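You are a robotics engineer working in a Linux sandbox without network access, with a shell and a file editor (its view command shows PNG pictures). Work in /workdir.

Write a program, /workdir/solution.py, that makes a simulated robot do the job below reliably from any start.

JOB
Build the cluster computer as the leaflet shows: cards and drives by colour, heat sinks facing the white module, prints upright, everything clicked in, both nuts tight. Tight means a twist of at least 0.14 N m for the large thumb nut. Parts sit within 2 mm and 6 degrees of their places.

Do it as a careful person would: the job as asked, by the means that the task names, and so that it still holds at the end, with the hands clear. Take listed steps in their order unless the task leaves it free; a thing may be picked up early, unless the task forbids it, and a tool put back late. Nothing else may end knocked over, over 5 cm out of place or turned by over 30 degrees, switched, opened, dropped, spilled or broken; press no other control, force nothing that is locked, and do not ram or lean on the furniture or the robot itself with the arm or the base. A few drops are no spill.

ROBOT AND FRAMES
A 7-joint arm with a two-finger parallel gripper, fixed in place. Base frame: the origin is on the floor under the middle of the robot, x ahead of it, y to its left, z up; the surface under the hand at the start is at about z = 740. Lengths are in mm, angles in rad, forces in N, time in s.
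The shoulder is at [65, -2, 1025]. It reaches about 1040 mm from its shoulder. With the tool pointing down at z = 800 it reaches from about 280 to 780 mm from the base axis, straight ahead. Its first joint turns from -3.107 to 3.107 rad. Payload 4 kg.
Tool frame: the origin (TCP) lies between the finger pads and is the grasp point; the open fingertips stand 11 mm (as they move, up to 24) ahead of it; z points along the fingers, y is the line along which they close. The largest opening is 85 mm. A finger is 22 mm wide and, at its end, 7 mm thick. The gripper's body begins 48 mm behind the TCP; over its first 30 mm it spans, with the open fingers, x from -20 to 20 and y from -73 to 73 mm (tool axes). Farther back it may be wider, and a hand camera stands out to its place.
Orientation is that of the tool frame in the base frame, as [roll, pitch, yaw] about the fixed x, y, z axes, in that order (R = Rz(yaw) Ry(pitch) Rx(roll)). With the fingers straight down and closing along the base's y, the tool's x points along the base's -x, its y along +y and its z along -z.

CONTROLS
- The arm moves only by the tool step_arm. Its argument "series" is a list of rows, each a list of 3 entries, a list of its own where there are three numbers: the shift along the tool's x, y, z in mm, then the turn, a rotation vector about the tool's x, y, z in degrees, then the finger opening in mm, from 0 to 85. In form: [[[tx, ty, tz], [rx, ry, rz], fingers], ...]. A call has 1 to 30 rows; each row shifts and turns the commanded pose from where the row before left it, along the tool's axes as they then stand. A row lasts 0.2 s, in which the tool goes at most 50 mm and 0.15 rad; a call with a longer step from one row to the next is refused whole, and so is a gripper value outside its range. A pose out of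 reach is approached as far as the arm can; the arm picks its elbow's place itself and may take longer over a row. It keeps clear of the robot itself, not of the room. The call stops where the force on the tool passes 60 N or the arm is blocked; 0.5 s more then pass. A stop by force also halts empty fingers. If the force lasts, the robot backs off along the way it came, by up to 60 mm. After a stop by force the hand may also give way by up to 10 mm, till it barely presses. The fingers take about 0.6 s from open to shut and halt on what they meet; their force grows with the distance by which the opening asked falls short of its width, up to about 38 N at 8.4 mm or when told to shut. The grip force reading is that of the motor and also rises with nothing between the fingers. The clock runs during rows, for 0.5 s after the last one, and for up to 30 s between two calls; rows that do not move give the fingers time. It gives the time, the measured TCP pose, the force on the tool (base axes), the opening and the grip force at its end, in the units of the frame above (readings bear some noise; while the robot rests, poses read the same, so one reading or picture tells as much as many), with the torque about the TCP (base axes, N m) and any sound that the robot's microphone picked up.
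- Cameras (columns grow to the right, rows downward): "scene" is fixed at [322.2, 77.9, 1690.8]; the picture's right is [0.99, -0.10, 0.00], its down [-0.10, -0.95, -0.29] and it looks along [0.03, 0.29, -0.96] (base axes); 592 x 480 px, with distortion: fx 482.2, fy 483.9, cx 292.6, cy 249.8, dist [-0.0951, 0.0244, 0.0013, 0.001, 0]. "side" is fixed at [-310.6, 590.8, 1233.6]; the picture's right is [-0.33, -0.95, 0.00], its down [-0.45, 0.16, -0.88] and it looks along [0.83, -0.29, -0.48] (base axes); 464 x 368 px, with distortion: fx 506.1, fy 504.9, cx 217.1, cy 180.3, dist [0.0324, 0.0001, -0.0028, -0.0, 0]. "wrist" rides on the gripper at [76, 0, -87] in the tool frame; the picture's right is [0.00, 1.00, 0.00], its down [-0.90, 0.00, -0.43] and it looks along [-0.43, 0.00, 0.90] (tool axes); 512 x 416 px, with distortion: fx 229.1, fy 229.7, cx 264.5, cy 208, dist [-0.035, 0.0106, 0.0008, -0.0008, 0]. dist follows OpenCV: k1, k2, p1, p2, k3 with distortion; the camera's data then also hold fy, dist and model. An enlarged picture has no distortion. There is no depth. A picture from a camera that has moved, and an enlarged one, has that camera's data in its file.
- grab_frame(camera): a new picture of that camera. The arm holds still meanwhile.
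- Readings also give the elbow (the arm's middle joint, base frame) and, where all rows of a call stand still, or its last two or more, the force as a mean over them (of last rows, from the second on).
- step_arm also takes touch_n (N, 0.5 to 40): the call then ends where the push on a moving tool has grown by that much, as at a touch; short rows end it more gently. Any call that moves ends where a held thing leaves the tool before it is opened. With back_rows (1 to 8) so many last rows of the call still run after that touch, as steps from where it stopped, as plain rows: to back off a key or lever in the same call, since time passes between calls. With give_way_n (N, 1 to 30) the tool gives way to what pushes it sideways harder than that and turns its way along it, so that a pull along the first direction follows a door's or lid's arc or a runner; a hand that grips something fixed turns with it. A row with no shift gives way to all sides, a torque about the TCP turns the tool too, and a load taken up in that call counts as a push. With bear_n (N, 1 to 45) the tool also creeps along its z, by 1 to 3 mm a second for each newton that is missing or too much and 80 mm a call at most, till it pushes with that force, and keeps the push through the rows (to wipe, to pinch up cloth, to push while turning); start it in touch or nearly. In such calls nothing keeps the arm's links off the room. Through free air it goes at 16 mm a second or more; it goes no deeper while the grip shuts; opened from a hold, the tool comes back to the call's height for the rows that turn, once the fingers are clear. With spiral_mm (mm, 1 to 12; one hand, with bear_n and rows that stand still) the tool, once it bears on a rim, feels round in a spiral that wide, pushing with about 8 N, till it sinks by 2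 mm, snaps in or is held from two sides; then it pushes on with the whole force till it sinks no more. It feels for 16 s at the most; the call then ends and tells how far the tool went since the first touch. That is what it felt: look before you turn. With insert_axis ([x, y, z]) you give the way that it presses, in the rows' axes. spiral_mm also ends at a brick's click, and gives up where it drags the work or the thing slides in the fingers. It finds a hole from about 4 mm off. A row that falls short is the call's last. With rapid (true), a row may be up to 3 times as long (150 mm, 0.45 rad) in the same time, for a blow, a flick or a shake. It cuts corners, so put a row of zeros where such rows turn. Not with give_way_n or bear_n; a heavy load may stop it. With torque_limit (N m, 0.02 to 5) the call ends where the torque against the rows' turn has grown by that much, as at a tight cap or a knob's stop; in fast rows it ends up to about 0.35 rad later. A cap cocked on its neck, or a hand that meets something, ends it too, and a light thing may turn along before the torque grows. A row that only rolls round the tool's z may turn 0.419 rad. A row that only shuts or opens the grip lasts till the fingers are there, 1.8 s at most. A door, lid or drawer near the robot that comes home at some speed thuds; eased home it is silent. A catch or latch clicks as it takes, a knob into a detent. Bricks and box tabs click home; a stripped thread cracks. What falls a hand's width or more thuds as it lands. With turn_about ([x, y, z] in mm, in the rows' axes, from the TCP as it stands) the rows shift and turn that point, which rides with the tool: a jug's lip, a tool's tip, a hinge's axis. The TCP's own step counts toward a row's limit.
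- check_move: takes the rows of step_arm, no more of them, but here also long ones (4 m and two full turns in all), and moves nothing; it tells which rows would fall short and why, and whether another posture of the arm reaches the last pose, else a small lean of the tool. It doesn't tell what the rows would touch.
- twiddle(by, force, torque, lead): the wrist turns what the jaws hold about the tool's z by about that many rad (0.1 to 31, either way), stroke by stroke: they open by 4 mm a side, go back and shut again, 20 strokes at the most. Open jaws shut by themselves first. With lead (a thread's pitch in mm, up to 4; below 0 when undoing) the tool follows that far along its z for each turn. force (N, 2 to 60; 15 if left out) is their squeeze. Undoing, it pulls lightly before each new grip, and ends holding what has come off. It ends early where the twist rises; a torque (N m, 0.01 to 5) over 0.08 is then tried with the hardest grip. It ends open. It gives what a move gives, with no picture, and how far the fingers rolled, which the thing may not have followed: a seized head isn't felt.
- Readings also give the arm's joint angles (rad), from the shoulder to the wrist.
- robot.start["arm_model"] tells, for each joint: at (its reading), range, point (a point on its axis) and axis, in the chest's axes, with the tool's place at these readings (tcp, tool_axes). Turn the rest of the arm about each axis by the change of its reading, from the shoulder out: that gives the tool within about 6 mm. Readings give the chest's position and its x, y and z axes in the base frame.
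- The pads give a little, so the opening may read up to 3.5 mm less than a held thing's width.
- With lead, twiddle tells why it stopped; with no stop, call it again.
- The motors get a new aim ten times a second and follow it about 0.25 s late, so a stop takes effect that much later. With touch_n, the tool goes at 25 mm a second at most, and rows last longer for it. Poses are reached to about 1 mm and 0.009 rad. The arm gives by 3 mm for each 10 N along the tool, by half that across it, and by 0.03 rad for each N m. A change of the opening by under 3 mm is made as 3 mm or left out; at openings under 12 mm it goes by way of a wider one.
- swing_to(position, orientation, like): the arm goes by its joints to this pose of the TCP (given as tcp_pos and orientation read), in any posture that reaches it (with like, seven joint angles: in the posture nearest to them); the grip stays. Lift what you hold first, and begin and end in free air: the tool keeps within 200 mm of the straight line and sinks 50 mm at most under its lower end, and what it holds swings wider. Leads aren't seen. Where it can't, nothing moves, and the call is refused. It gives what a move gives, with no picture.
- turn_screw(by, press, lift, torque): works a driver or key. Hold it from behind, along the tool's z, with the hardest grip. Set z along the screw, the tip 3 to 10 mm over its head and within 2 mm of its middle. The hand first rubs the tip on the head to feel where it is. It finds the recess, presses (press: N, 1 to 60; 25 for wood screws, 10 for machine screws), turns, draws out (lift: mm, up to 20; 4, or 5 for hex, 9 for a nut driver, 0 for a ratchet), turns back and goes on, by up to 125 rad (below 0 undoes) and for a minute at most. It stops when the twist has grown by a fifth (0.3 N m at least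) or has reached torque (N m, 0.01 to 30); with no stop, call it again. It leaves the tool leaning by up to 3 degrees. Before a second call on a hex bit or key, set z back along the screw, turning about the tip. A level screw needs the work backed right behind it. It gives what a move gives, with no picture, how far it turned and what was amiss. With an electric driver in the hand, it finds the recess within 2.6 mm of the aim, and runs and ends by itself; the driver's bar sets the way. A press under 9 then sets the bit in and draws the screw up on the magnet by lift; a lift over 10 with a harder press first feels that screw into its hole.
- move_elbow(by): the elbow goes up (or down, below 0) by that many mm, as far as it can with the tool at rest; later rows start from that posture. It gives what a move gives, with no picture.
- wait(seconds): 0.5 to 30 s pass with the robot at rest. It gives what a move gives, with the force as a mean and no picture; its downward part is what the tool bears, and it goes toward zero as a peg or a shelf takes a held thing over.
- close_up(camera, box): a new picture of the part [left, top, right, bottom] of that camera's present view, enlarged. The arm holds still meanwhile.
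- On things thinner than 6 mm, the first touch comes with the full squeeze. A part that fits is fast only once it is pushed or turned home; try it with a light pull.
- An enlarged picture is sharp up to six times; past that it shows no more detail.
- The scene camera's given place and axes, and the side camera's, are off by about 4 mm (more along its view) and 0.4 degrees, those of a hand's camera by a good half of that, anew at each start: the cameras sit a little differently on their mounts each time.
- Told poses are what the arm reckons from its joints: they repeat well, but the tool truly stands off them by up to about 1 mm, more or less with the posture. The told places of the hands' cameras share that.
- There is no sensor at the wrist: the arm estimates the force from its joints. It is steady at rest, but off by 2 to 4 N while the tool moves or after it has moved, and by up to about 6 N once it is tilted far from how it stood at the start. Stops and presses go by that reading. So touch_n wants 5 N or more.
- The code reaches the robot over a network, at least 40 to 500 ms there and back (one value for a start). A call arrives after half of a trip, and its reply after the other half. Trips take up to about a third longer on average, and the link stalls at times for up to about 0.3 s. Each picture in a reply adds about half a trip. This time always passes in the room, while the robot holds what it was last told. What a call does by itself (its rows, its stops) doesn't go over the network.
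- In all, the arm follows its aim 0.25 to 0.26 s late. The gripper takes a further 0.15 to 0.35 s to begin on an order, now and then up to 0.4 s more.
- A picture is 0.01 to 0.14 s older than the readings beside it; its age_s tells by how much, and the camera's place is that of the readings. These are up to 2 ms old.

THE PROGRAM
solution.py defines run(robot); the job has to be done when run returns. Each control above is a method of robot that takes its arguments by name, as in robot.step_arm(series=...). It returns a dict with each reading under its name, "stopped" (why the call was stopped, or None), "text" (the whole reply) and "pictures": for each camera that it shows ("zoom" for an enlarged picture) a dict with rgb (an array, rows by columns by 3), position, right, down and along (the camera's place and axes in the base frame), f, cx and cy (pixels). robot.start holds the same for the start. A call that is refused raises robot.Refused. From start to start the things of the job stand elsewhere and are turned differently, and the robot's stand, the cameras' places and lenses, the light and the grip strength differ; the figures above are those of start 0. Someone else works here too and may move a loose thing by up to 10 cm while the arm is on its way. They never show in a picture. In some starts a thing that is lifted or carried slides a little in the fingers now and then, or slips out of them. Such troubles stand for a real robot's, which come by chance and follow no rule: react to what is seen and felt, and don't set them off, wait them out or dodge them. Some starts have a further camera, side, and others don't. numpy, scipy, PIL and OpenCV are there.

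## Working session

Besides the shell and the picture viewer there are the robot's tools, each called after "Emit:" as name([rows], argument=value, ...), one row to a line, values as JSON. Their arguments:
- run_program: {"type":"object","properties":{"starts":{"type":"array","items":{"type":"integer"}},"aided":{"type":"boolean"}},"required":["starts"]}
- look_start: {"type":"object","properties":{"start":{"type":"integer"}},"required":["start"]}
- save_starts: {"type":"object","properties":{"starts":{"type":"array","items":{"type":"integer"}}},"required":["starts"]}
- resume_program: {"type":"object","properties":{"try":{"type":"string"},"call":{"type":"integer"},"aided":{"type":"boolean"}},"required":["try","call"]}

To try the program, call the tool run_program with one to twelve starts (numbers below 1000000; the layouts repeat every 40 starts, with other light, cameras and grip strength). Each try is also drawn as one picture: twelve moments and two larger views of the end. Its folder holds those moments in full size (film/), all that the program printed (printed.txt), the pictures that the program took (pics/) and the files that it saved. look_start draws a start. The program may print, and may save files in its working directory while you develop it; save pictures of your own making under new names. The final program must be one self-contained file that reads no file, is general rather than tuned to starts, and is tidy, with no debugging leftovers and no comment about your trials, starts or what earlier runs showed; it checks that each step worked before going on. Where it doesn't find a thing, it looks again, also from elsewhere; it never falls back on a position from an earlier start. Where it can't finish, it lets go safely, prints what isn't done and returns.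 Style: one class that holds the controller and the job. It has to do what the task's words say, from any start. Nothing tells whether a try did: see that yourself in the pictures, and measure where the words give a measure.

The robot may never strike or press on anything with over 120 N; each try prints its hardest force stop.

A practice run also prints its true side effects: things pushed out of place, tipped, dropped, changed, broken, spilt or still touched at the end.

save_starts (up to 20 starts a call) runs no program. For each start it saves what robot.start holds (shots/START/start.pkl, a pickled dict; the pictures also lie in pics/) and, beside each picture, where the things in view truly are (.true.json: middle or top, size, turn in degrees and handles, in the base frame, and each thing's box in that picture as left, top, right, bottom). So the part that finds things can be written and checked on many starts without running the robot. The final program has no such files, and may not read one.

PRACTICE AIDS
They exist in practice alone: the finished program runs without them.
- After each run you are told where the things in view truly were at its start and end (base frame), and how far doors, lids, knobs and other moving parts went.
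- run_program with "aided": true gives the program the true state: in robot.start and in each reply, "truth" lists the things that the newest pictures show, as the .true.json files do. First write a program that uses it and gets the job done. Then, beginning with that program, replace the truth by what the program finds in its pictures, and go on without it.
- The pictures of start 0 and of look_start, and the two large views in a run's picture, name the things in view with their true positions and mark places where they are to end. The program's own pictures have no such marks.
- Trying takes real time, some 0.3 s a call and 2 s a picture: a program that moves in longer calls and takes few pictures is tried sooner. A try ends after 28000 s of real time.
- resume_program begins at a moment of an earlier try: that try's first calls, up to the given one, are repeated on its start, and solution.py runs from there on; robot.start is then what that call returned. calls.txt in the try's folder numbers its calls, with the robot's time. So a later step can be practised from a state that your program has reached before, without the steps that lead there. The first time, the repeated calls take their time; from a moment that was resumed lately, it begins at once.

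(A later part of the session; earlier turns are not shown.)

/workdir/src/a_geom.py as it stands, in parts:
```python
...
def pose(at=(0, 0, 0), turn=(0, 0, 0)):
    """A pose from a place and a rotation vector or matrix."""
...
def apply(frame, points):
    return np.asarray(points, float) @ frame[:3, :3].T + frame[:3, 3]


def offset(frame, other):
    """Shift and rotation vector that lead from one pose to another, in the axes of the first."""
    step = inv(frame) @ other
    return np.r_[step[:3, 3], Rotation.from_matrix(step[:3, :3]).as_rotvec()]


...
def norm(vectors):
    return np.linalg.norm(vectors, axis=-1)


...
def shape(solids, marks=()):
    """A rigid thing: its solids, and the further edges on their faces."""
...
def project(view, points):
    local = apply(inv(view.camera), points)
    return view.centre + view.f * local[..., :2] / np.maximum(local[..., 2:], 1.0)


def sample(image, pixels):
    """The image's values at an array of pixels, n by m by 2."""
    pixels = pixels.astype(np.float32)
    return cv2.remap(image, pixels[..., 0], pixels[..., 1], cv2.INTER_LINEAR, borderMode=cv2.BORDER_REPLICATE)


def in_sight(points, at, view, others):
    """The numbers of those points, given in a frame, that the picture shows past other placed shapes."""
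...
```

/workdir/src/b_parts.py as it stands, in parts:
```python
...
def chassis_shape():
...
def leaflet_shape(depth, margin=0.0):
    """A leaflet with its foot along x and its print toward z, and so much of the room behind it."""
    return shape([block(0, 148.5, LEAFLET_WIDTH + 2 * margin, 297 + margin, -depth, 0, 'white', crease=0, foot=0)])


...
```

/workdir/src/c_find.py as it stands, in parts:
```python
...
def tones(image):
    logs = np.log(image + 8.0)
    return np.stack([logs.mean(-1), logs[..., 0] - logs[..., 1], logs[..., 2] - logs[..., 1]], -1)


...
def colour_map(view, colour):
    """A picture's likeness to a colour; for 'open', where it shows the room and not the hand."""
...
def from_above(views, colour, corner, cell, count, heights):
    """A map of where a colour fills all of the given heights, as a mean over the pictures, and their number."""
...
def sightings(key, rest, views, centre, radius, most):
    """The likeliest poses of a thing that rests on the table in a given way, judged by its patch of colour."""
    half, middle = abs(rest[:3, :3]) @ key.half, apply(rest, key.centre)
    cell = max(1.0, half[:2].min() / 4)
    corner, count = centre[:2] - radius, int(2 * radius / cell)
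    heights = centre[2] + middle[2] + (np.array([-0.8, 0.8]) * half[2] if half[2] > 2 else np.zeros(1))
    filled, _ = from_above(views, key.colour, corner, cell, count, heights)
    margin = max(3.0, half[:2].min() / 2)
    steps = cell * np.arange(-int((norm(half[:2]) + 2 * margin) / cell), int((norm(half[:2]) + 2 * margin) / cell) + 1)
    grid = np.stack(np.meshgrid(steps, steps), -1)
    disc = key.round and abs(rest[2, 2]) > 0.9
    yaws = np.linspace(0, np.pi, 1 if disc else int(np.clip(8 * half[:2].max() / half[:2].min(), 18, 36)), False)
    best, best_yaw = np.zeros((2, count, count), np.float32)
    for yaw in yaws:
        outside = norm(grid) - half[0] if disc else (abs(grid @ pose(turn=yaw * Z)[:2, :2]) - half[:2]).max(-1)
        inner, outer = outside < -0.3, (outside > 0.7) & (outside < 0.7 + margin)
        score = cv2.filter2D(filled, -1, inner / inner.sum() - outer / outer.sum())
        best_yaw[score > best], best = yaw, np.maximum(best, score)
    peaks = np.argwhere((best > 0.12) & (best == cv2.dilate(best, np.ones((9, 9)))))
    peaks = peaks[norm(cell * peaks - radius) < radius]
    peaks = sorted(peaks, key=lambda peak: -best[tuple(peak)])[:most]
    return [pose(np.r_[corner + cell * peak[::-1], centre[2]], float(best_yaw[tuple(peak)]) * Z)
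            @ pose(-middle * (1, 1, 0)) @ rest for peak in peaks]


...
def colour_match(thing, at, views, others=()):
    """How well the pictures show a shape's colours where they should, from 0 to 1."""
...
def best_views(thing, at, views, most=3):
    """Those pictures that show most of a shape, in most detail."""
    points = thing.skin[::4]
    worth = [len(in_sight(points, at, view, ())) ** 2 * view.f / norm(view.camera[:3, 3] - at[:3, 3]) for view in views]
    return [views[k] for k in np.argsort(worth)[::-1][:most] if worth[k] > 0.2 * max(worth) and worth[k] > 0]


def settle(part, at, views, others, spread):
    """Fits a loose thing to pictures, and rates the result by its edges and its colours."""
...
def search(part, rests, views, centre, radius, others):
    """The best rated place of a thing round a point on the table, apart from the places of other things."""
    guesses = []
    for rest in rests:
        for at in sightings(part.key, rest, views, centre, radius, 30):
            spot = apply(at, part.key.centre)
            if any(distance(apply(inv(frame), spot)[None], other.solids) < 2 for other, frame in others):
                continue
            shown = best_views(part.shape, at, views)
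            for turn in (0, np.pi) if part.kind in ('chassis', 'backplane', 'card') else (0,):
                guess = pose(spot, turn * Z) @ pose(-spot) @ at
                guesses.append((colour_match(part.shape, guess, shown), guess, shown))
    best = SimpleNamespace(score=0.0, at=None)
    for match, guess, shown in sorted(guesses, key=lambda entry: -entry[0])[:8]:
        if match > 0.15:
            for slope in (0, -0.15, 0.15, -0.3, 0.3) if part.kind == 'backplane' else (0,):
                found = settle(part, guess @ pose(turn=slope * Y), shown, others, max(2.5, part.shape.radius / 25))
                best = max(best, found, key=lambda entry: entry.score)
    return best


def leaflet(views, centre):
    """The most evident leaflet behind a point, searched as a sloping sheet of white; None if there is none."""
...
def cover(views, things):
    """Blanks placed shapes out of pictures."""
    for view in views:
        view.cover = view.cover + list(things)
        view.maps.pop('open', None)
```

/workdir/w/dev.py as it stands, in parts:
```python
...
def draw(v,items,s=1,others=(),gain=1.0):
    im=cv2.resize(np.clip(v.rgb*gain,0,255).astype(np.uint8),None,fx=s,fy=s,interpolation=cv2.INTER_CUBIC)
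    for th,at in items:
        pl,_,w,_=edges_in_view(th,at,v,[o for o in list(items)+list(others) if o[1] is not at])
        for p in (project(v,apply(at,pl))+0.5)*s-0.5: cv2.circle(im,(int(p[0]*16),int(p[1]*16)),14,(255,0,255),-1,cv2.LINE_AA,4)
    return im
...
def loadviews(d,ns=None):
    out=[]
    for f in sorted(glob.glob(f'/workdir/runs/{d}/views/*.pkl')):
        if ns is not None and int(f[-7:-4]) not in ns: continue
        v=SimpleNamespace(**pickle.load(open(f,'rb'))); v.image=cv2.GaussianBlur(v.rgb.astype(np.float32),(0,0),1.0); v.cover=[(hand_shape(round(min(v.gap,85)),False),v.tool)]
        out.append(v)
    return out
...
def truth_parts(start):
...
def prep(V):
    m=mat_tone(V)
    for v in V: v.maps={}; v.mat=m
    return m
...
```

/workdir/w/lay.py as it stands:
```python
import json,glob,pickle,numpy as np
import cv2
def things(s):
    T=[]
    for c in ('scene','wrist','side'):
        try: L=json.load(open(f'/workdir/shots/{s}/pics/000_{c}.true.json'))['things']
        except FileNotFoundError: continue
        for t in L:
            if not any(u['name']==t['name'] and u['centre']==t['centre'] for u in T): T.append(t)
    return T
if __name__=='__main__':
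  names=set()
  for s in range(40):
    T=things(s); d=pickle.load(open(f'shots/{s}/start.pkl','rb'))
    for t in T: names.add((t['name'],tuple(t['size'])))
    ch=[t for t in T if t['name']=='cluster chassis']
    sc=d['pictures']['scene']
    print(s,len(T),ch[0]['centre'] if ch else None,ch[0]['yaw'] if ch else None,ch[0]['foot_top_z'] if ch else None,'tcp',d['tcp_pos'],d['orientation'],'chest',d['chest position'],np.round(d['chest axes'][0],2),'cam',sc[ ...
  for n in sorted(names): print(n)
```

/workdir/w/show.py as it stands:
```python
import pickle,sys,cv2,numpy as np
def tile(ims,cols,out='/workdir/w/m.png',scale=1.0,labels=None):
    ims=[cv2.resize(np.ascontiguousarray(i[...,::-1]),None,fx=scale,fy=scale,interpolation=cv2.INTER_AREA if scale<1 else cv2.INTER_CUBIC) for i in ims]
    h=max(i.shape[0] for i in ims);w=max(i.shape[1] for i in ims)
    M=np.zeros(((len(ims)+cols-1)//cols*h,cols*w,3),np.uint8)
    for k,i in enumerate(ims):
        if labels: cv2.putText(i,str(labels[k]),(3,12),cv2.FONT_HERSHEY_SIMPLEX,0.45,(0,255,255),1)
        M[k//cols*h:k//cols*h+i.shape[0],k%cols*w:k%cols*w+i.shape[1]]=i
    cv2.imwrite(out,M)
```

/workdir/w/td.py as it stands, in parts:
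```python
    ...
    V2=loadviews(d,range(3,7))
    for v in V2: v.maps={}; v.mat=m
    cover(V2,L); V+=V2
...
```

View /workdir/w/m.png

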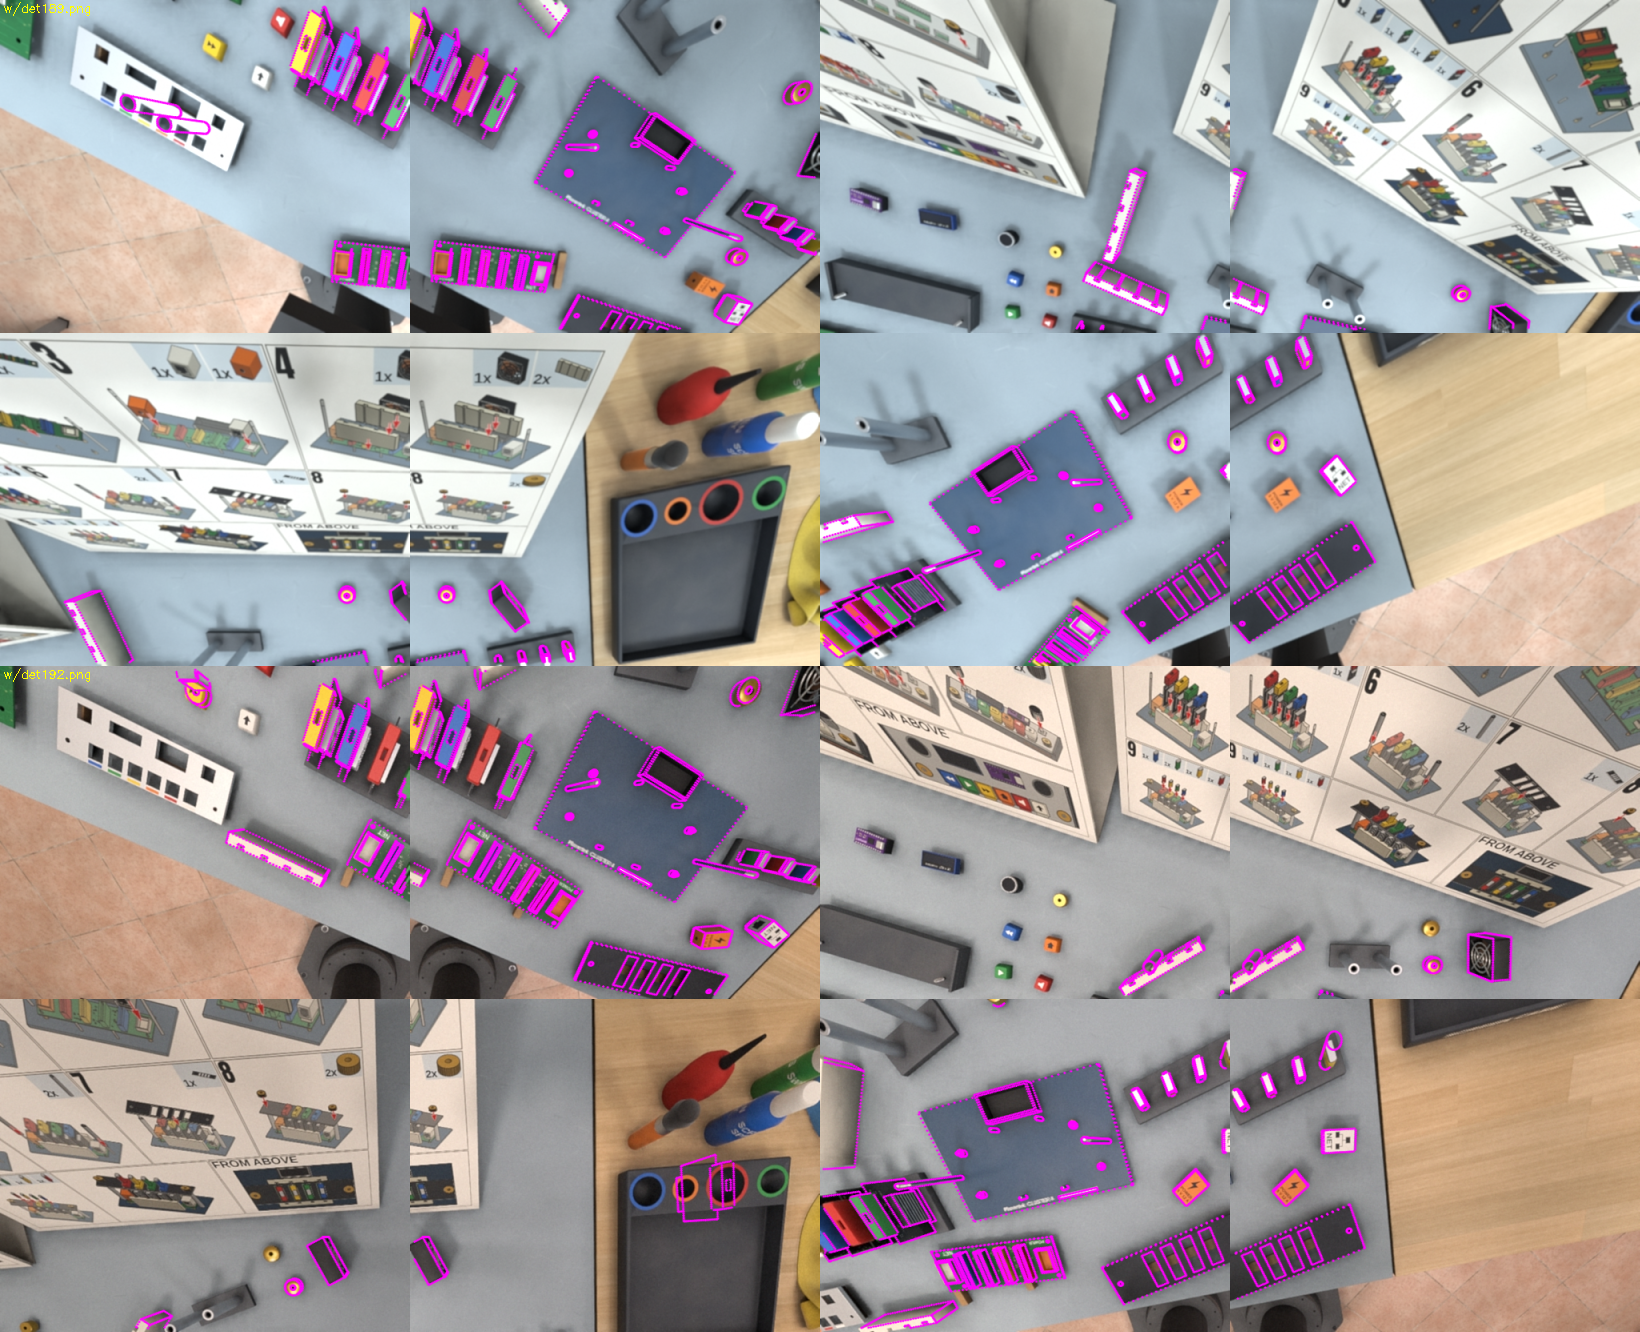

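```bash
cd /workdir && sed -i 's/    for v in V2: v.maps={}; v.mat=m/    for v in V2: v.maps={}; v.mat=m; v.camera=v.told@inv(V[0].told)@V[0].camera/' w/td.py && cat > w/tda.sh <<'E'
#!/bin/bash
cd /workdir; export OMP_NUM_THREADS=1 OPENBLAS_NUM_THREADS=1
python w/td.py 021_start{163,168,169,171,174,181,182,188,189} > w/td1.txt 2>&1 &
python w/td.py 021_start{192,196,199} 011_start{0,2,5,9,14,15} > w/td2.txt 2>&1; wait; cat w/td1.txt w/td2.txt | sed -E 's/blue (card|drive): 0\.[5-9][0-9]\/0\.[4-9][0-9] \[[^]]*\]( \| )?//g'
E
chmod +x w/tda.sh; w/tda.sh
```

```text
021_start163 2 yellow card: 0.50/0.69 e6.6 175° BAD | nut: 0.82/0.88 [ 38. 146.] | nut: 0.79/0.87 [-53. 115.] | red drive: 0.65/0.31 e1.8 -174° | green drive: NONE |  30s
021_start168 2 nut: 0.79/0.89 [  8. 138.] | nut: 0.77/0.90 [ 53. 115.] |  31s
021_start169 2 nut: 0.37/0.85 [297. 227.] | nut: 0.37/0.89 [296. 178.] |  35s
021_start171 2 yellow card: 0.64/0.79 e4.1 -0° BAD | nut: 0.61/0.94 [-369.  -82.] | nut: 0.55/0.88 [113. 186.] | fan: 0.67/1.00 e264.9 92° BAD |  41s
021_start174 2 yellow card: 0.55/0.70 e6.3 -5° BAD | nut: 0.71/0.89 [ 18. 175.] | nut: 0.67/0.94 [ 85. 177.] |  38s
021_start181 2 nut: 0.60/0.89 [ 12. 210.] | nut: 0.60/0.93 [-373.  -18.] |  35s
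021_start182 2 white module: 0.59/0.83 e434.5 -61° BAD | red card: 0.69/0.47 e2.0 1° | nut: 0.78/0.82 [ 22. 102.] | nut: 0.47/0.94 [-374.  -43.] | green drive: 0.68/0.49 e1.6 175° |  33s
021_start188 2 white module: 0.50/0.80 e510.8 59° BAD | nut: 0.60/0.91 [369.   5.] | nut: 0.37/0.87 [-309.  -24.] |  32s
021_start189 2 red card: 0.70/0.48 e1.0 1° | yellow card: 0.73/0.43 e1.6 -0° | nut: 0.74/0.92 [188.  -5.] | nut: 0.59/0.81 [101. 161.] | pillar: 0.43/0.95 e392.8 101° BAD | yellow drive: 0.73/0.45 e1.5 -179° | blue drive: 0.72/0.37 [213.  48.] 29s
021_start192 2 guide: 0.63/0.92 e3.3 0° BAD | red card: 0.36/0.57 e618.5 5° BAD | green card: 0.68/0.67 e3.3 0° BAD | nut: 0.68/0.85 [  2. 190.] | nut: 0.67/0.86 [ 24. 146.] | yellow drive: 0.29/0.30 e605.5 105° BAD | green drive: 0.52/0.64 e0.8 -180° |  32s
021_start196 2 yellow card: 0.47/0.61 e5.7 179° BAD | nut: 0.67/0.96 [-385.  -10.] | nut: 0.39/0.86 [293. 164.] |  32s
021_start199 2 nut: 0.75/0.94 [ 84. 224.] | nut: 0.65/0.92 [ 10. 203.] | yellow drive: 0.55/0.60 e0.4 -179° | green drive: 0.59/0.39 e0.8 -180° |  37s
011_start0 2 red card: 0.68/0.39 e1.1 179° | yellow card: 0.81/0.35 e0.1 -1° | nut: 0.69/0.87 [134.  94.] | nut: 0.65/0.88 [190.  96.] | red drive: 0.71/0.22 e0.9 176° |  42s
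011_start2 1 guide: 0.48/0.84 e133.6 -112° BAD | nut: 0.70/0.91 [ 74. 134.] | nut: 0.81/0.89 [ 21. 134.] | pillar: 0.53/0.88 e3.5 30° BAD | yellow drive: 0.76/0.40 e1.8 -178° |  36s
011_start5 2 nut: 0.77/0.84 [ 26. 117.] | nut: 0.68/0.85 [126. 119.] | yellow drive: 0.68/0.35 e0.7 177° |  34s
011_start9 2 white module: 0.68/0.64 e515.3 143° BAD | nut: 0.56/0.91 [-368.  -26.] | nut: 0.36/0.82 [295.  30.] | yellow drive: 0.73/0.42 e1.1 179° |  33s
011_start14 2 guide: 0.55/0.66 e346.8 57° BAD | nut: 0.69/0.89 [ 18. 174.] | nut: 0.60/0.95 [ 88. 178.] | yellow drive: 0.73/0.45 e1.8 179° |  34s
011_start15 2 nut: 0.57/0.95 [-367.  -29.] | nut: 0.36/0.81 [303. 134.] |  29s
```

```bash
cd /workdir && cat >> w/dev.py <<'E'
def surveyed(d):
    V=loadviews(d,range(7,15)); m=prep(V); ch=V[0].chassis; L=[]
    while len(L)<2 and (at:=leaflet(V,apply(ch,(0,20,0)))) is not None:
        L.append((leaflet_shape(60,8),at)); cover(V,L[-1:])
    V2=loadviews(d,range(3,7))
    for v in V2: v.maps={}; v.mat=m; v.camera=v.told@inv(V[0].told)@V[0].camera
    cover(V2,L); return V+V2,ch,L
E
cat > w/t6.py <<'E'
exec(open('/workdir/w/dev.py').read())
ims=[]
for d,col,hs in (('021_start169','gold',[2.7,10.9]),('011_start15','gold',[2.7,10.9]),('021_start182','white',[27.5]),('021_start188','white',[27.5])):
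    V,ch,L=surveyed(d); c=apply(ch,(0,20,0))
    f,seen=from_above(V,col,c[:2]-450,2.0,450,740+np.array(hs))
    ims.append(np.dstack([f*255,f*255,np.maximum(f*255,seen*20)]).clip(0,255).astype(np.uint8)[::-1])
    k=3; ims.append(V[k].rgb); ims.append((np.dstack([colour_map(V[k],col)*colour_map(V[k],'open')]*3)*255).astype(np.uint8))
tile(ims,3,scale=0.9)
E
python w/t6.py
```

```text
(no output)
```

View /workdir/w/m.png

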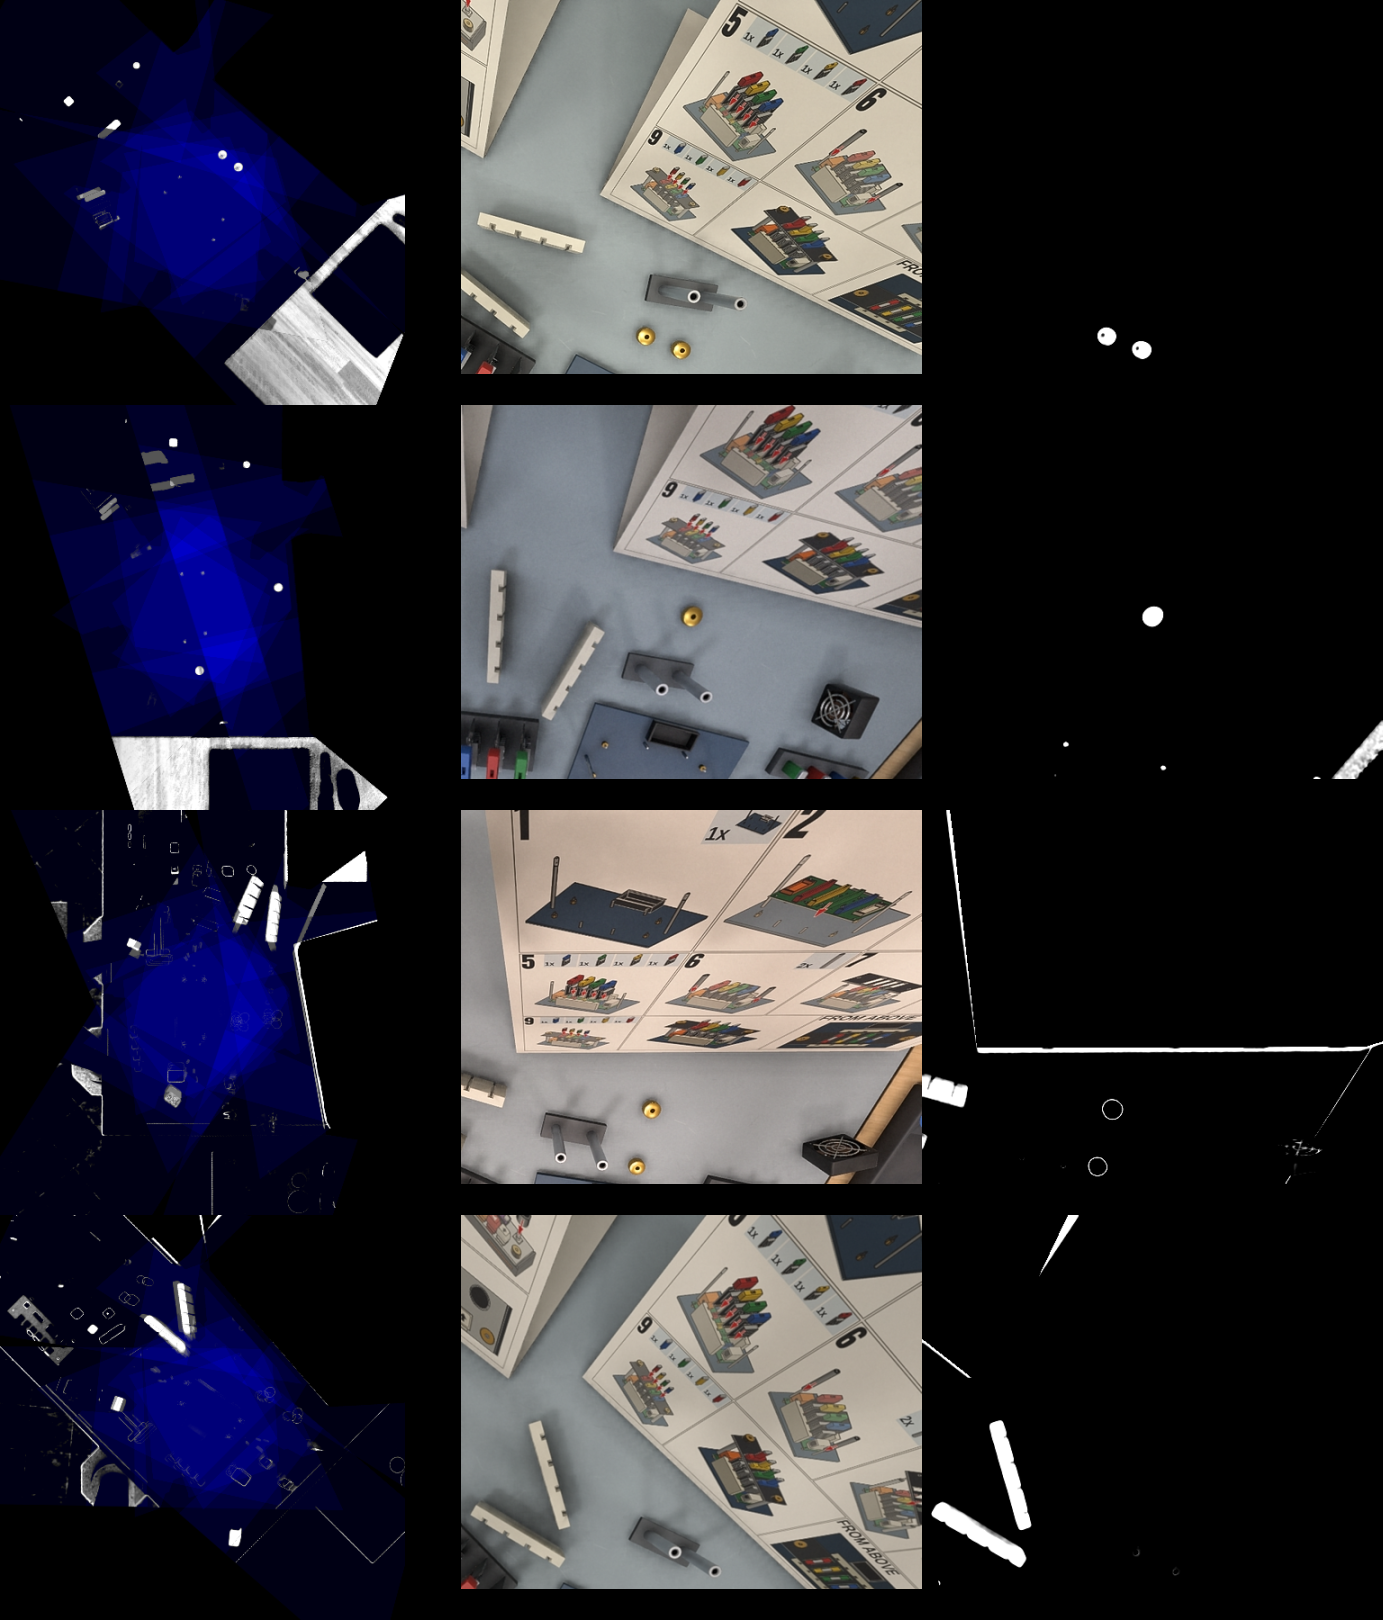

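```bash
cd /workdir && python - <<'E'
s=open('src/c_find.py').read()
s=s.replace('''    """The likeliest poses of a thing that rests on the table in a given way, judged by its patch of colour."""''','''    """The likeliest poses of a thing that rests on the table in a given way, and how its patch of colour stands out."""''')
s=s.replace('''    return [pose(np.r_[corner + cell * peak[::-1], centre[2]], float(best_yaw[tuple(peak)]) * Z)
            @ pose(-middle * (1, 1, 0)) @ rest for peak in peaks]''','''    return [(pose(np.r_[corner + cell * peak[::-1], centre[2]], float(best_yaw[tuple(peak)]) * Z)
             @ pose(-middle * (1, 1, 0)) @ rest, best[tuple(peak)]) for peak in peaks]''')
s=s.replace("for at in sightings(","for at, contrast in sightings(")
s=s.replace("guesses.append((colour_match(part.shape, guess, shown), guess, shown))","guesses.append((contrast * colour_match(part.shape, guess, shown), guess, shown))")
s=s.replace("        if match > 0.15:","        if match > 0.04:")
open('src/c_find.py','w').write(s)
E
cat > w/t6.py <<'E'
exec(open('/workdir/w/dev.py').read())
for d in [x.split('/')[-1] for x in sorted(glob.glob('/workdir/runs/0[12]1_start*'))]:
    V=loadviews(d,range(7,15)); m=prep(V); s=int(d.split('start')[1]); ch,T=truth_parts(s); out=[]
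    for k,pts in ((1,[(x,y,28) for x in (-9,9) for y in (-15,-5,5,15)]),(3,[(x,-3,41) for x in range(-50,50,12)])):
        p=T[k]; pts=np.array(pts,float)
        for v in V:
            if len(in_sight(pts,p.at,v,()))==len(pts):
                t=np.median(tones(sample(v.image,project(v,apply(p.at,pts))[None])[0]),0)-m; out.append(f'{p.kind[0]} L{t[0]:.2f} RB{t[1]-t[2]:.2f}')
    print(d[4:],m,' '.join(out))
E
python w/t6.py; w/tda.sh
```

```text
start0 [ 5.07 -0.03  0.01] m L0.20 RB0.13 g L0.16 RB0.20 g L0.26 RB0.17
start14 [ 5.11 -0.08  0.06] m L0.25 RB0.15 m L0.15 RB0.15 m L0.25 RB0.15
start15 [ 5.05 -0.05  0.07] m L0.39 RB0.17 m L0.28 RB0.17 g L0.25 RB0.21 g L0.33 RB0.20
start2 [ 5.01 -0.03 -0.02] m L0.11 RB0.14 m L0.26 RB0.15 g L0.25 RB0.20 g L0.37 RB0.20
start5 [ 5.23 -0.04  0.04] m L0.18 RB0.15 g L0.32 RB0.13 g L0.31 RB0.15 g L0.16 RB0.18
start9 [ 5.02 -0.11  0.07] m L0.18 RB0.17 m L0.18 RB0.16 g L0.28 RB0.20 g L0.31 RB0.20
start163 [ 5.13 -0.14  0.09] m L0.20 RB0.14 m L0.14 RB0.15 m L0.21 RB0.15 g L0.26 RB0.20
start168 [ 5.13 -0.09  0.05] m L0.23 RB0.15 m L0.32 RB0.15 m L0.41 RB0.14 g L0.35 RB0.19
start169 [ 5.19 -0.04 -0.02] m L0.24 RB0.14 g L0.12 RB0.20
start171 [ 5.18 -0.02  0.  ] m L0.09 RB0.15 g L0.20 RB0.19 g L0.26 RB0.19
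start174 [ 5.17 -0.08  0.03] m L0.27 RB0.12 m L0.26 RB0.14 m L0.18 RB0.14 g L0.34 RB0.19 g L0.21 RB0.20
start181 [ 4.95 -0.09  0.06] m L0.28 RB0.14 m L0.32 RB0.17 m L0.37 RB0.17 g L0.25 RB0.21 g L0.32 RB0.21
start182 [ 5.19  0.02 -0.  ] m L0.24 RB0.10 m L0.11 RB0.09 m L0.16 RB0.07 g L0.29 RB0.14
start188 [ 5.14 -0.04  0.01] m L0.29 RB0.14 g L0.22 RB0.20 g L0.09 RB0.20
start189 [ 5.27 -0.12  0.07] m L0.16 RB0.16 m L0.21 RB0.16 g L0.26 RB0.20
start192 [ 5.16 -0.01  0.01] m L0.20 RB0.14 m L0.23 RB0.14 g L0.33 RB0.19
start196 [ 5.13  0.   -0.01] m L0.14 RB0.16 g L0.30 RB0.19
start199 [ 5.14 -0.08  0.02] m L0.10 RB0.16 m L0.31 RB0.15 g L0.32 RB0.20 g L0.35 RB0.20
021_start163 2 yellow card: 0.50/0.69 e6.6 175° BAD | nut: 0.82/0.88 [ 38. 146.] | nut: 0.79/0.87 [-53. 115.] | red drive: 0.65/0.31 e1.8 -174° | green drive: NONE |  32s
021_start168 2 nut: 0.79/0.89 [  8. 138.] | nut: 0.77/0.90 [ 53. 115.] |  33s
021_start169 2 nut: 0.80/0.81 [-42. 125.] | nut: 0.80/0.83 [  2. 130.] |  33s
021_start171 2 yellow card: 0.64/0.79 e4.1 -0° BAD | nut: 0.78/0.84 [ -4. 114.] | nut: 0.61/0.94 [-369.  -82.] |  38s
021_start174 2 yellow card: 0.55/0.70 e6.3 -5° BAD | nut: 0.71/0.89 [ 18. 175.] | nut: 0.67/0.94 [ 85. 177.] |  37s
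021_start181 2 nut: 0.75/0.86 [-33. 213.] | nut: 0.60/0.89 [ 12. 210.] |  32s
021_start182 2 white module: 0.59/0.83 e434.5 -61° BAD | guide: 0.28/0.71 e172.7 98° BAD | red card: 0.69/0.47 e2.0 1° | nut: 0.79/0.85 [ 16. 179.] | nut: 0.78/0.82 [ 22. 102.] | green drive: 0.68/0.49 e1.6 175° |  29s
021_start188 2 white module: 0.59/0.61 e393.0 168° BAD | nut: 0.83/0.88 [ -90. -105.] | nut: 0.72/0.88 [-172. -103.] |  32s
021_start189 2 red card: 0.70/0.48 e1.0 1° | yellow card: 0.73/0.43 e1.6 -0° | nut: 0.74/0.92 [188.  -5.] | nut: 0.59/0.81 [101. 161.] | pillar: 0.32/0.87 e345.7 101° BAD | yellow drive: 0.73/0.45 e1.5 -179° | blue drive: 0.72/0.37 [213.  48.] 38s
021_start192 2 guide: 0.63/0.92 e3.3 0° BAD | red card: 0.64/0.44 e2.2 -0° | green card: 0.68/0.67 e3.3 0° BAD | nut: 0.68/0.85 [  2. 190.] | nut: 0.67/0.86 [ 24. 146.] | yellow drive: 0.29/0.30 e605.5 105° BAD | green drive: 0.52/0.64 e0.8 -180° |  33s
021_start196 2 yellow card: 0.47/0.61 e5.7 179° BAD | nut: 0.72/0.86 [  9. 189.] | nut: 0.68/0.84 [ 65. 188.] |  32s
021_start199 2 nut: 0.75/0.94 [ 84. 224.] | nut: 0.65/0.92 [ 10. 203.] | yellow drive: 0.55/0.60 e0.4 -179° | green drive: 0.59/0.39 e0.8 -180° |  33s
011_start0 2 red card: 0.68/0.39 e1.1 179° | yellow card: 0.81/0.35 e0.1 -1° | nut: 0.69/0.87 [134.  94.] | nut: 0.65/0.88 [190.  96.] | red drive: 0.71/0.22 e0.9 176° |  40s
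011_start2 1 guide: 0.48/0.84 e133.6 -112° BAD | nut: 0.81/0.89 [ 21. 134.] | nut: 0.70/0.91 [ 74. 134.] | pillar: 0.53/0.88 e3.5 30° BAD | yellow drive: 0.76/0.40 e1.8 -178° |  34s
011_start5 2 nut: 0.77/0.84 [ 26. 117.] | nut: 0.68/0.85 [126. 119.] | yellow drive: 0.68/0.35 e0.7 177° |  31s
011_start9 2 white module: 0.68/0.64 e515.3 143° BAD | nut: 0.80/0.89 [  2. 130.] | nut: 0.79/0.87 [-42. 125.] | yellow drive: 0.73/0.42 e1.1 179° |  32s
011_start14 2 guide: 0.55/0.66 e346.8 57° BAD | nut: 0.69/0.89 [ 18. 174.] | nut: 0.60/0.95 [ 88. 178.] | yellow drive: 0.73/0.45 e1.8 179° |  34s
011_start15 2 nut: 0.80/0.87 [141.   6.] | nut: 0.71/0.86 [-36. 190.] |  37s
```

```bash
cd /workdir && cat > w/t6.py <<'E'
exec(open('/workdir/w/dev.py').read())
ims=[]
for d,k in (('021_start182',1),('021_start188',1),('011_start9',1),('021_start182',3),('021_start182',4),('011_start2',3),('011_start2',4),('021_start189',10),('021_start189',11),('021_start163',17),('021_start192',16),('021_start163',7)):
    V,ch,L=surveyed(d); _,T=truth_parts(int(d.split('start')[1])); p=T[k]
    sh=best_views(p.shape,p.at,V); r=settle(p,p.at,sh,[(chassis_shape(),ch)],2.5)
    S=sightings(p.key,pose(p.stand*Z),V,apply(ch,(0,20,0)),450,200)
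    e=[norm((a-p.at)[:2,3]) for a,c in S]; j=int(np.argmin(e))
    print(d,p.name,f'truth fit {r.support:.2f}/{r.match:.2f}',offset(p.at,r.at)[:3],'views',[v.n for v in sh],'rank',j,f'e{e[j]:.1f} c{S[j][1]:.2f} m{colour_match(p.shape,S[j][0],sh):.2f}')
    for v in sh[:2]:
        im=draw(v,[(p.shape,r.at)],3); c=(project(v,apply(r.at,p.shape.middle))*3).astype(int); im=cv2.copyMakeBorder(im,150,150,150,150,0)
        ims.append(im[c[1]:c[1]+300,c[0]:c[0]+300])
    if len(sh)<2: ims.append(ims[-1]*0)
tile(ims,6)
E
python w/t6.py
```

```text
021_start182 white module truth fit 0.80/0.65 [ 1.57 -0.65  0.85] views [13, 14, 8] rank 10 e2.0 c0.40 m0.62
021_start188 white module truth fit 0.59/0.74 [ 0.41 -0.08 -0.08] views [14, 13] rank 0 e1.3 c0.87 m0.70
011_start9 white module truth fit 0.65/0.90 [-0.68  0.64  1.21] views [14, 8] rank 1 e1.1 c0.72 m0.80
021_start182 guide truth fit 0.76/0.83 [-0.95  0.48  0.4 ] views [9, 11] rank 11 e1.3 c0.48 m0.79
021_start182 guide truth fit 0.77/0.63 [-1.03  0.47 -0.  ] views [9] rank 10 e3.1 c0.49 m0.76
011_start2 guide truth fit 0.70/0.94 [-1.58  0.16 -2.35] views [10, 11, 9] rank 1 e1.5 c0.64 m0.95
011_start2 guide truth fit 0.64/0.86 [-1.01 -0.19  0.29] views [10, 11, 9] rank 6 e21.0 c0.30 m0.49
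021_start189 pillar truth fit 0.71/0.98 [-0.28 -1.17  0.27] views [10, 13, 6] rank 61 e1.6 c0.51 m0.99
021_start189 pillar truth fit 0.73/0.98 [ 0.02 -1.54  0.5 ] views [6, 4, 10] rank 0 e1.6 c0.80 m0.98
021_start163 green drive truth fit 0.63/0.14 [-1.28  0.1  -0.19] views [12, 11] rank 0 e2.2 c0.91 m0.03
021_start192 yellow drive truth fit 0.71/0.01 [ 1.12  1.39 -0.05] views [14] rank 0 e1.5 c0.91 m0.17
021_start163 yellow card truth fit 0.68/0.88 [-0.96  1.05 -1.73] views [7, 8, 13] rank 0 e7.2 c0.59 m0.73
```

View /workdir/w/m.png

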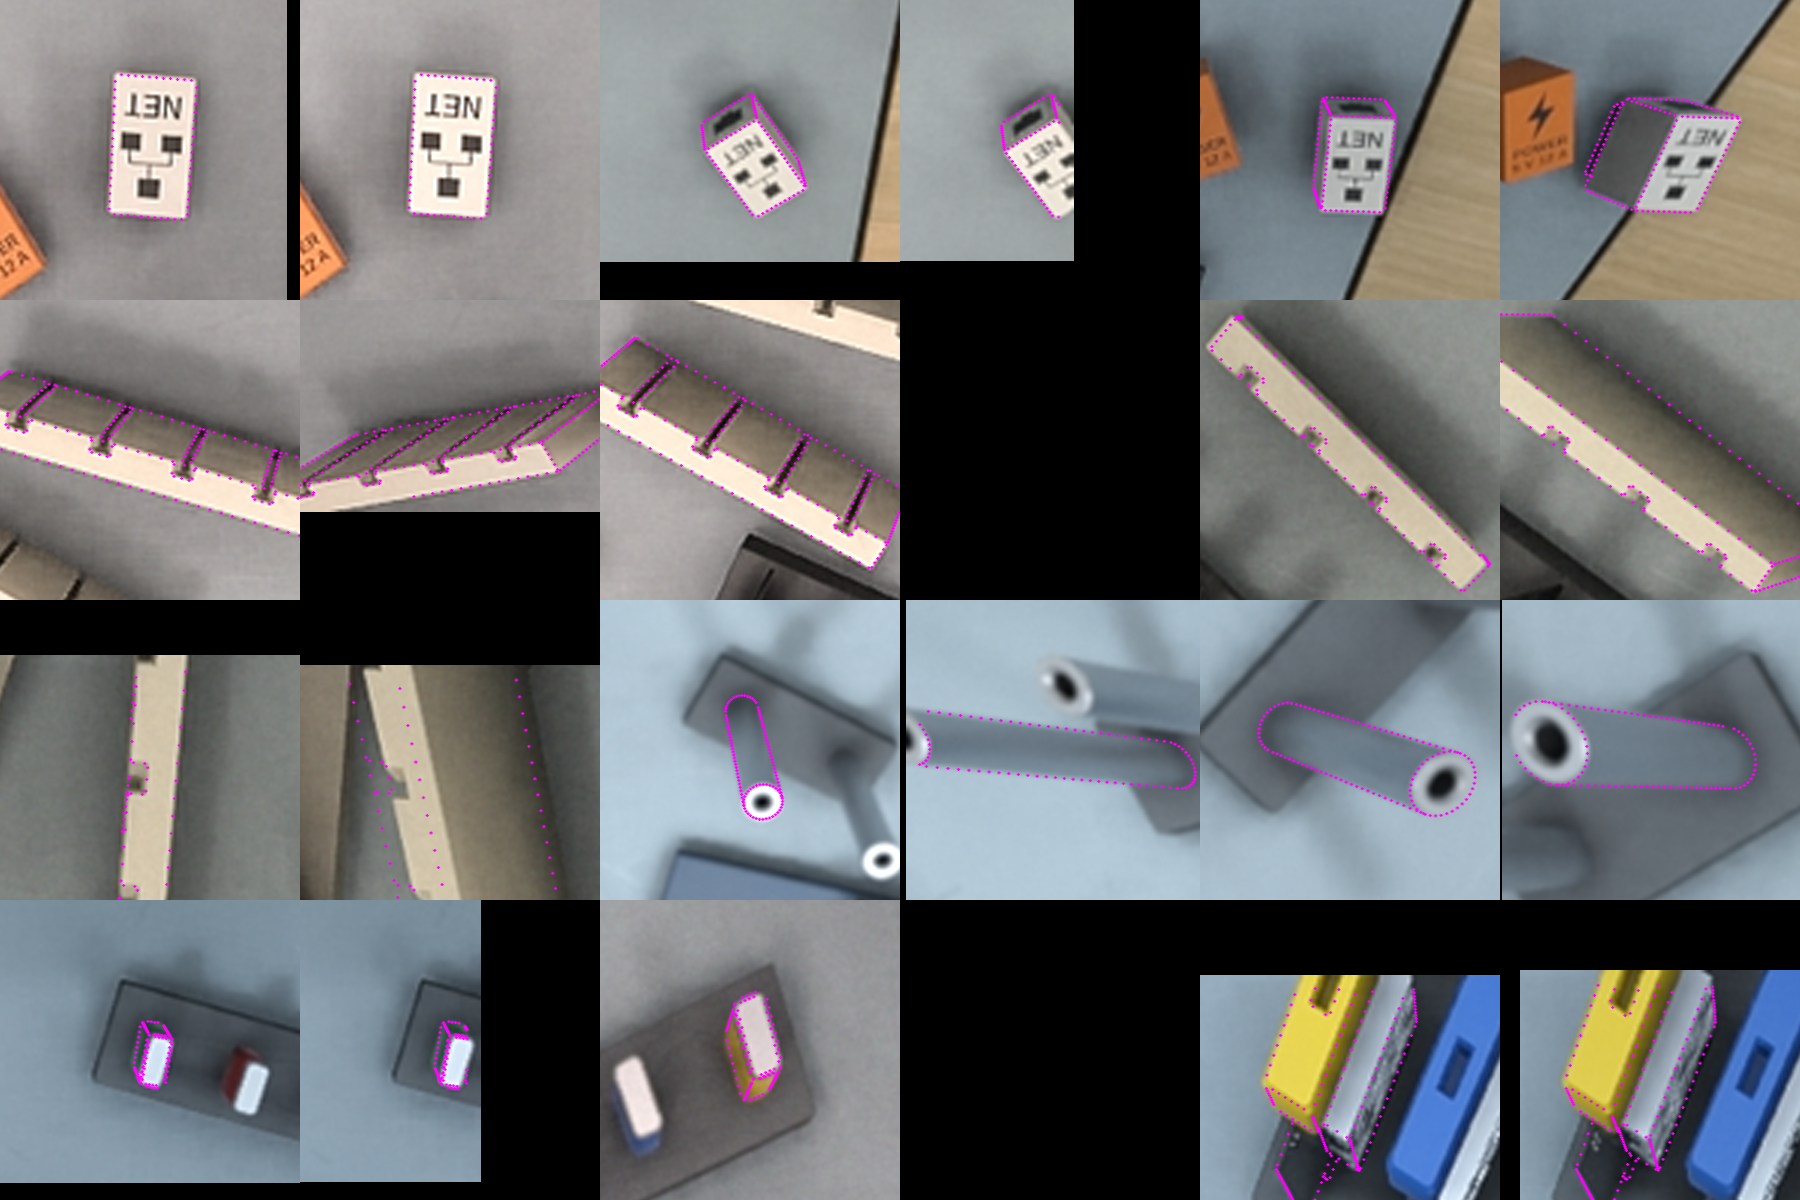

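```bash
cd /workdir && ls runs | tr '\n' ' '; echo; for r in runs/01[3-9]_start0 runs/020_start0; do echo $r $(grep -E "=====" $r/log.txt | tr -d '=' | tr '\n' ' '); done; grep -hE "=====|fit\[(measure|feel)\]" runs/015_start0/log.txt | cut -c1-120 | awk '/=====/{n=0} n<4{print} {n++}' | head -70; python - <<'E'
exec(open('/workdir/w/dev.py').read())
D={}
for s in range(40):
    ch,P=truth_parts(s)
    for p in P:
        if p.at is not None: D.setdefault(p.kind,[]).append(norm((p.at-ch)[:2,3]))
print({k:(int(min(v)),int(np.median(v)),int(max(v))) for k,v in D.items()})
E
```

```text
003_start0 004_start0 005_start0 006_start0 007_start0 008_start0 009_start0 010_start0 011_start0 011_start14 011_start15 011_start2 011_start5 011_start9 012_start0 013_start0 014_start0 015_start0 015_start120 015_start40 015_start80 017_start0 018_start0 019_start0 020_start168 020_start181 020_start182 020_start40 021_start163 021_start168 021_start169 021_start171 021_start174 021_start181 021_start182 021_start188 021_start189 021_start192 021_start196 021_start199 
runs/013_start0
runs/014_start0 5 fan
runs/015_start0 0 backplane 1 white module 2 orange module 3 guide 4 guide 5 fan 6 red card 7 yellow card 8 green card 9 blue card 10 pillar 11 pillar 12 plate 13 nut
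runs/017_start0 14 nut
runs/018_start0 14 nut 15 red drive 16 yellow drive 17 green drive 18 blue drive
runs/019_start0 14 nut 15 red drive 16 yellow drive
runs/020_start0
===== 0 backplane
    fit[measure] pic5 step [ 0.5  -0.68  0.34  0.06  0.   -0.32] sup 0.65 n 454 at [207.8 372.8 752.3 159.7   0.1]
    fit[measure] pic6 step [ 0.01  0.06  0.17 -0.18 -0.08  0.  ] sup 0.65 n 892 at [207.7 372.8 752.5 159.7   0.1]
    fit[feel] pic7 step [ 0.01  0.31  0.05 -0.11 -0.15 -0.04] sup 0.65 n 437 at [206.9 372.6 778.3 159.8   0.2]
===== 1 white module
    fit[measure] pic13 step [ 0.49 -0.46  0.12 -0.    0.01 -0.14] sup 0.82 n 77 at [518.4 138.5 740.1  93.9   0. ]
    fit[measure] pic14 step [ 0.07 -0.03  0.3  -0.   -0.01  0.01] sup 0.83 n 154 at [518.4 138.6 740.4  93.9   0. ]
    fit[feel] pic15 step [-0.15  0.17 -0.05  0.    1.16 -0.02] sup 0.77 n 46 at [518.5 138.3 755.5  93.6   1.2]
===== 2 orange module
    fit[measure] pic22 step [ 0.08  0.29 -0.07  0.   -0.   -0.02] sup 0.83 n 77 at [531.8 217.2 739.9  60.    0. ]
    fit[measure] pic23 step [-0.01 -0.24  0.13  0.   -0.01 -0.15] sup 0.82 n 152 at [532.  217.1 740.1  59.8   0. ]
    fit[feel] pic24 step [-0.12  0.14 -0.1   0.01  1.52 -0.02] sup 0.78 n 46 at [532.2 217.3 755.3  60.    1.5]
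===== 3 guide
    fit[measure] pic34 step [-0.34  1.31  0.01 -0.03 -0.01 -0.45] sup 0.66 n 99 at [370.5 591.3 740.  -34.4   0. ]
    fit[measure] pic35 step [ 0.   -0.03  0.13 -0.03 -0.03 -0.02] sup 0.68 n 198 at [370.4 591.3 740.1 -34.5   0.1]
    fit[feel] pic36 step [ 0.18  0.09 -0.19  0.1   0.02  0.1 ] sup 0.66 n 88 at [370.  590.7 755.9 -34.4   0.1]
===== 4 guide
    fit[measure] pic41 step [-1.06 -0.01 -0.02 -0.    0.   -0.29] sup 0.63 n 83 at [416.4 625.8 740.  -53.3   0. ]
    fit[measure] pic42 step [ 0.22  0.24 -0.01  0.01 -0.03 -0.11] sup 0.64 n 177 at [416.7 625.8 740.  -53.4   0. ]
    fit[feel] pic43 step [ 0.06  0.06 -0.48  0.06 -0.1   0.09] sup 0.66 n 88 at [416.5 625.8 755.5 -53.1   0.1]
===== 5 fan
    fit[measure] pic48 step [-0.42  0.28 -0.2  -0.09  0.01 -0.2 ] sup 0.78 n 92 at [580.8 449.4 739.8 -27.2   0.1]
    fit[measure] pic49 step [ 0.   -0.03 -0.06 -0.09  0.   -0.14] sup 0.79 n 182 at [580.7 449.4 739.7 -27.3   0.2]
    fit[feel] pic50 step [-0.18  0.21  0.   -0.09 -0.19  0.05] sup 0.79 n 62 at [581.5 449.5 754.8 -27.4   0.4]
===== 6 red card
    fit[measure] pic59 step [-0.99  0.6   0.18  0.02 -0.05 -0.41] sup 0.80 n 152 at [266.2 488.4 744.2 -42.4   0.1]
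    fit[measure] pic60 step [ 0.1  -0.02  0.29  0.02 -0.03 -0.  ] sup 0.80 n 247 at [266.2 488.4 744.5 -42.4   0.1]
    fit[feel] pic61 step [-0.21  0.19  0.09 -0.11  0.48  0.05] sup 0.67 n 103 at [266.4 488.7 763.8 -42.1   0.6]
===== 7 yellow card
    fit[measure] pic67 step [-0.1   0.74  0.12  0.02 -0.09 -0.39] sup 0.80 n 152 at [221.9 529.  744.1 -42.4   0.1]
    fit[measure] pic68 step [ 0.13  0.02  0.2   0.02 -0.07  0.  ] sup 0.80 n 249 at [222.  528.9 744.3 -42.4   0.2]
    fit[feel] pic69 step [-0.09  0.03  0.22  0.11  0.15  0.01] sup 0.68 n 106 at [222.4 528.8 762.5 -42.2   0.4]
===== 8 green card
    fit[measure] pic76 step [-0.52  0.6   0.08  0.06 -0.08 -0.4 ] sup 0.78 n 162 at [288.5 468.1 744.1 -42.4   0.1]
    fit[measure] pic77 step [-0.03  0.07  0.25  0.06 -0.05  0.01] sup 0.75 n 292 at [288.5 468.2 744.3 -42.4   0.2]
    fit[feel] pic78 step [-0.21  0.19  0.11 -0.05  0.5  -0.02] sup 0.70 n 109 at [288.9 467.5 763.6 -42.4   0.6]
===== 9 blue card
    fit[measure] pic84 step [-0.71  0.58  0.17  0.06 -0.08 -0.54] sup 0.77 n 160 at [243.9 508.7 744.2 -42.5   0.1]
    fit[measure] pic85 step [ 0.25 -0.02  0.02  0.05 -0.1   0.02] sup 0.75 n 296 at [244.  508.6 744.2 -42.5   0.2]
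    fit[feel] pic86 step [ 0.24  0.08 -0.08  0.07  0.52 -0.1 ] sup 0.70 n 109 at [245.  508.8 763.  -42.6   0.8]
===== 10 pillar
    fit[measure] pic96 step [ 0.07 -1.67 -0.01  0.    0.    0.  ] sup 0.77 n 59 at [480.  527.7 748.  179.    0. ]
    fit[measure] pic97 step [-0.13 -0.05  0.2   0.   -0.01  0.  ] sup 0.78 n 116 at [480.1 527.7 748.2 179.    0. ]
    fit[feel] pic98 step [-0.31  0.13 -0.14  0.07  0.19 -0.  ] sup 0.75 n 44 at [480.  528.7 771.8 178.7   0.2]
===== 11 pillar
    fit[measure] pic104 step [-0.43 -0.87  0.    0.02 -0.02 -0.  ] sup 0.80 n 62 at [517.8 504.5 748.  149.    0. ]
    fit[measure] pic105 step [-0.13 -0.14  0.18  0.01 -0.04  0.  ] sup 0.81 n 121 at [518.  504.6 748.2 149.    0.1]
    fit[feel] pic106 step [-0.28  0.12 -0.03  0.17  0.22 -0.  ] sup 0.78 n 45 at [517.3 505.4 770.2 149.    0.3]
===== 12 plate
    fit[measure] pic111 step [ 0.54 -0.35  0.54  0.03 -0.08 -0.09] sup 0.82 n 322 at [360.8 217.6 752.5 140.9   0.1]
    fit[measure] pic112 step [-0.08 -0.01  0.03  0.   -0.05 -0.01] sup 0.81 n 636 at [360.9 217.6 752.6 140.9   0.1]
    fit[feel] pic113 step [-0.14  0.15  0.25 -0.06 -0.05 -0.13] sup 0.76 n 293 at [361.3 217.6 780.1 140.8   0.1]
===== 13 nut
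    fit[measure] pic122 step [-0.48  0.4   0.03  0.    0.01 -0.  ] sup 0.80 n 68 at [567.7 366.7 740.  150.    0. ]
    fit[measure] pic123 step [-0.08 -0.07  0.24 -0.    0.03  0.  ] sup 0.81 n 132 at [567.8 366.7 740.3 150.    0. ]
    fit[feel] pic124 step [-0.43  0.21  0.33 -0.01 -2.62 -0.  ] sup 0.77 n 58 at [569.  365.8 754.4 150.1   2.6]
{'backplane': (141, 215, 329), 'module': (134, 204, 305), 'guide': (177, 235, 366), 'fan': (120, 237, 297), 'card': (146, 195, 280), 'pillar': (112, 151, 211), 'plate': (119, 180, 211), 'drive': (139, 188, 302)}grep: runs/020_start0/log.txt: No such file or directory
```

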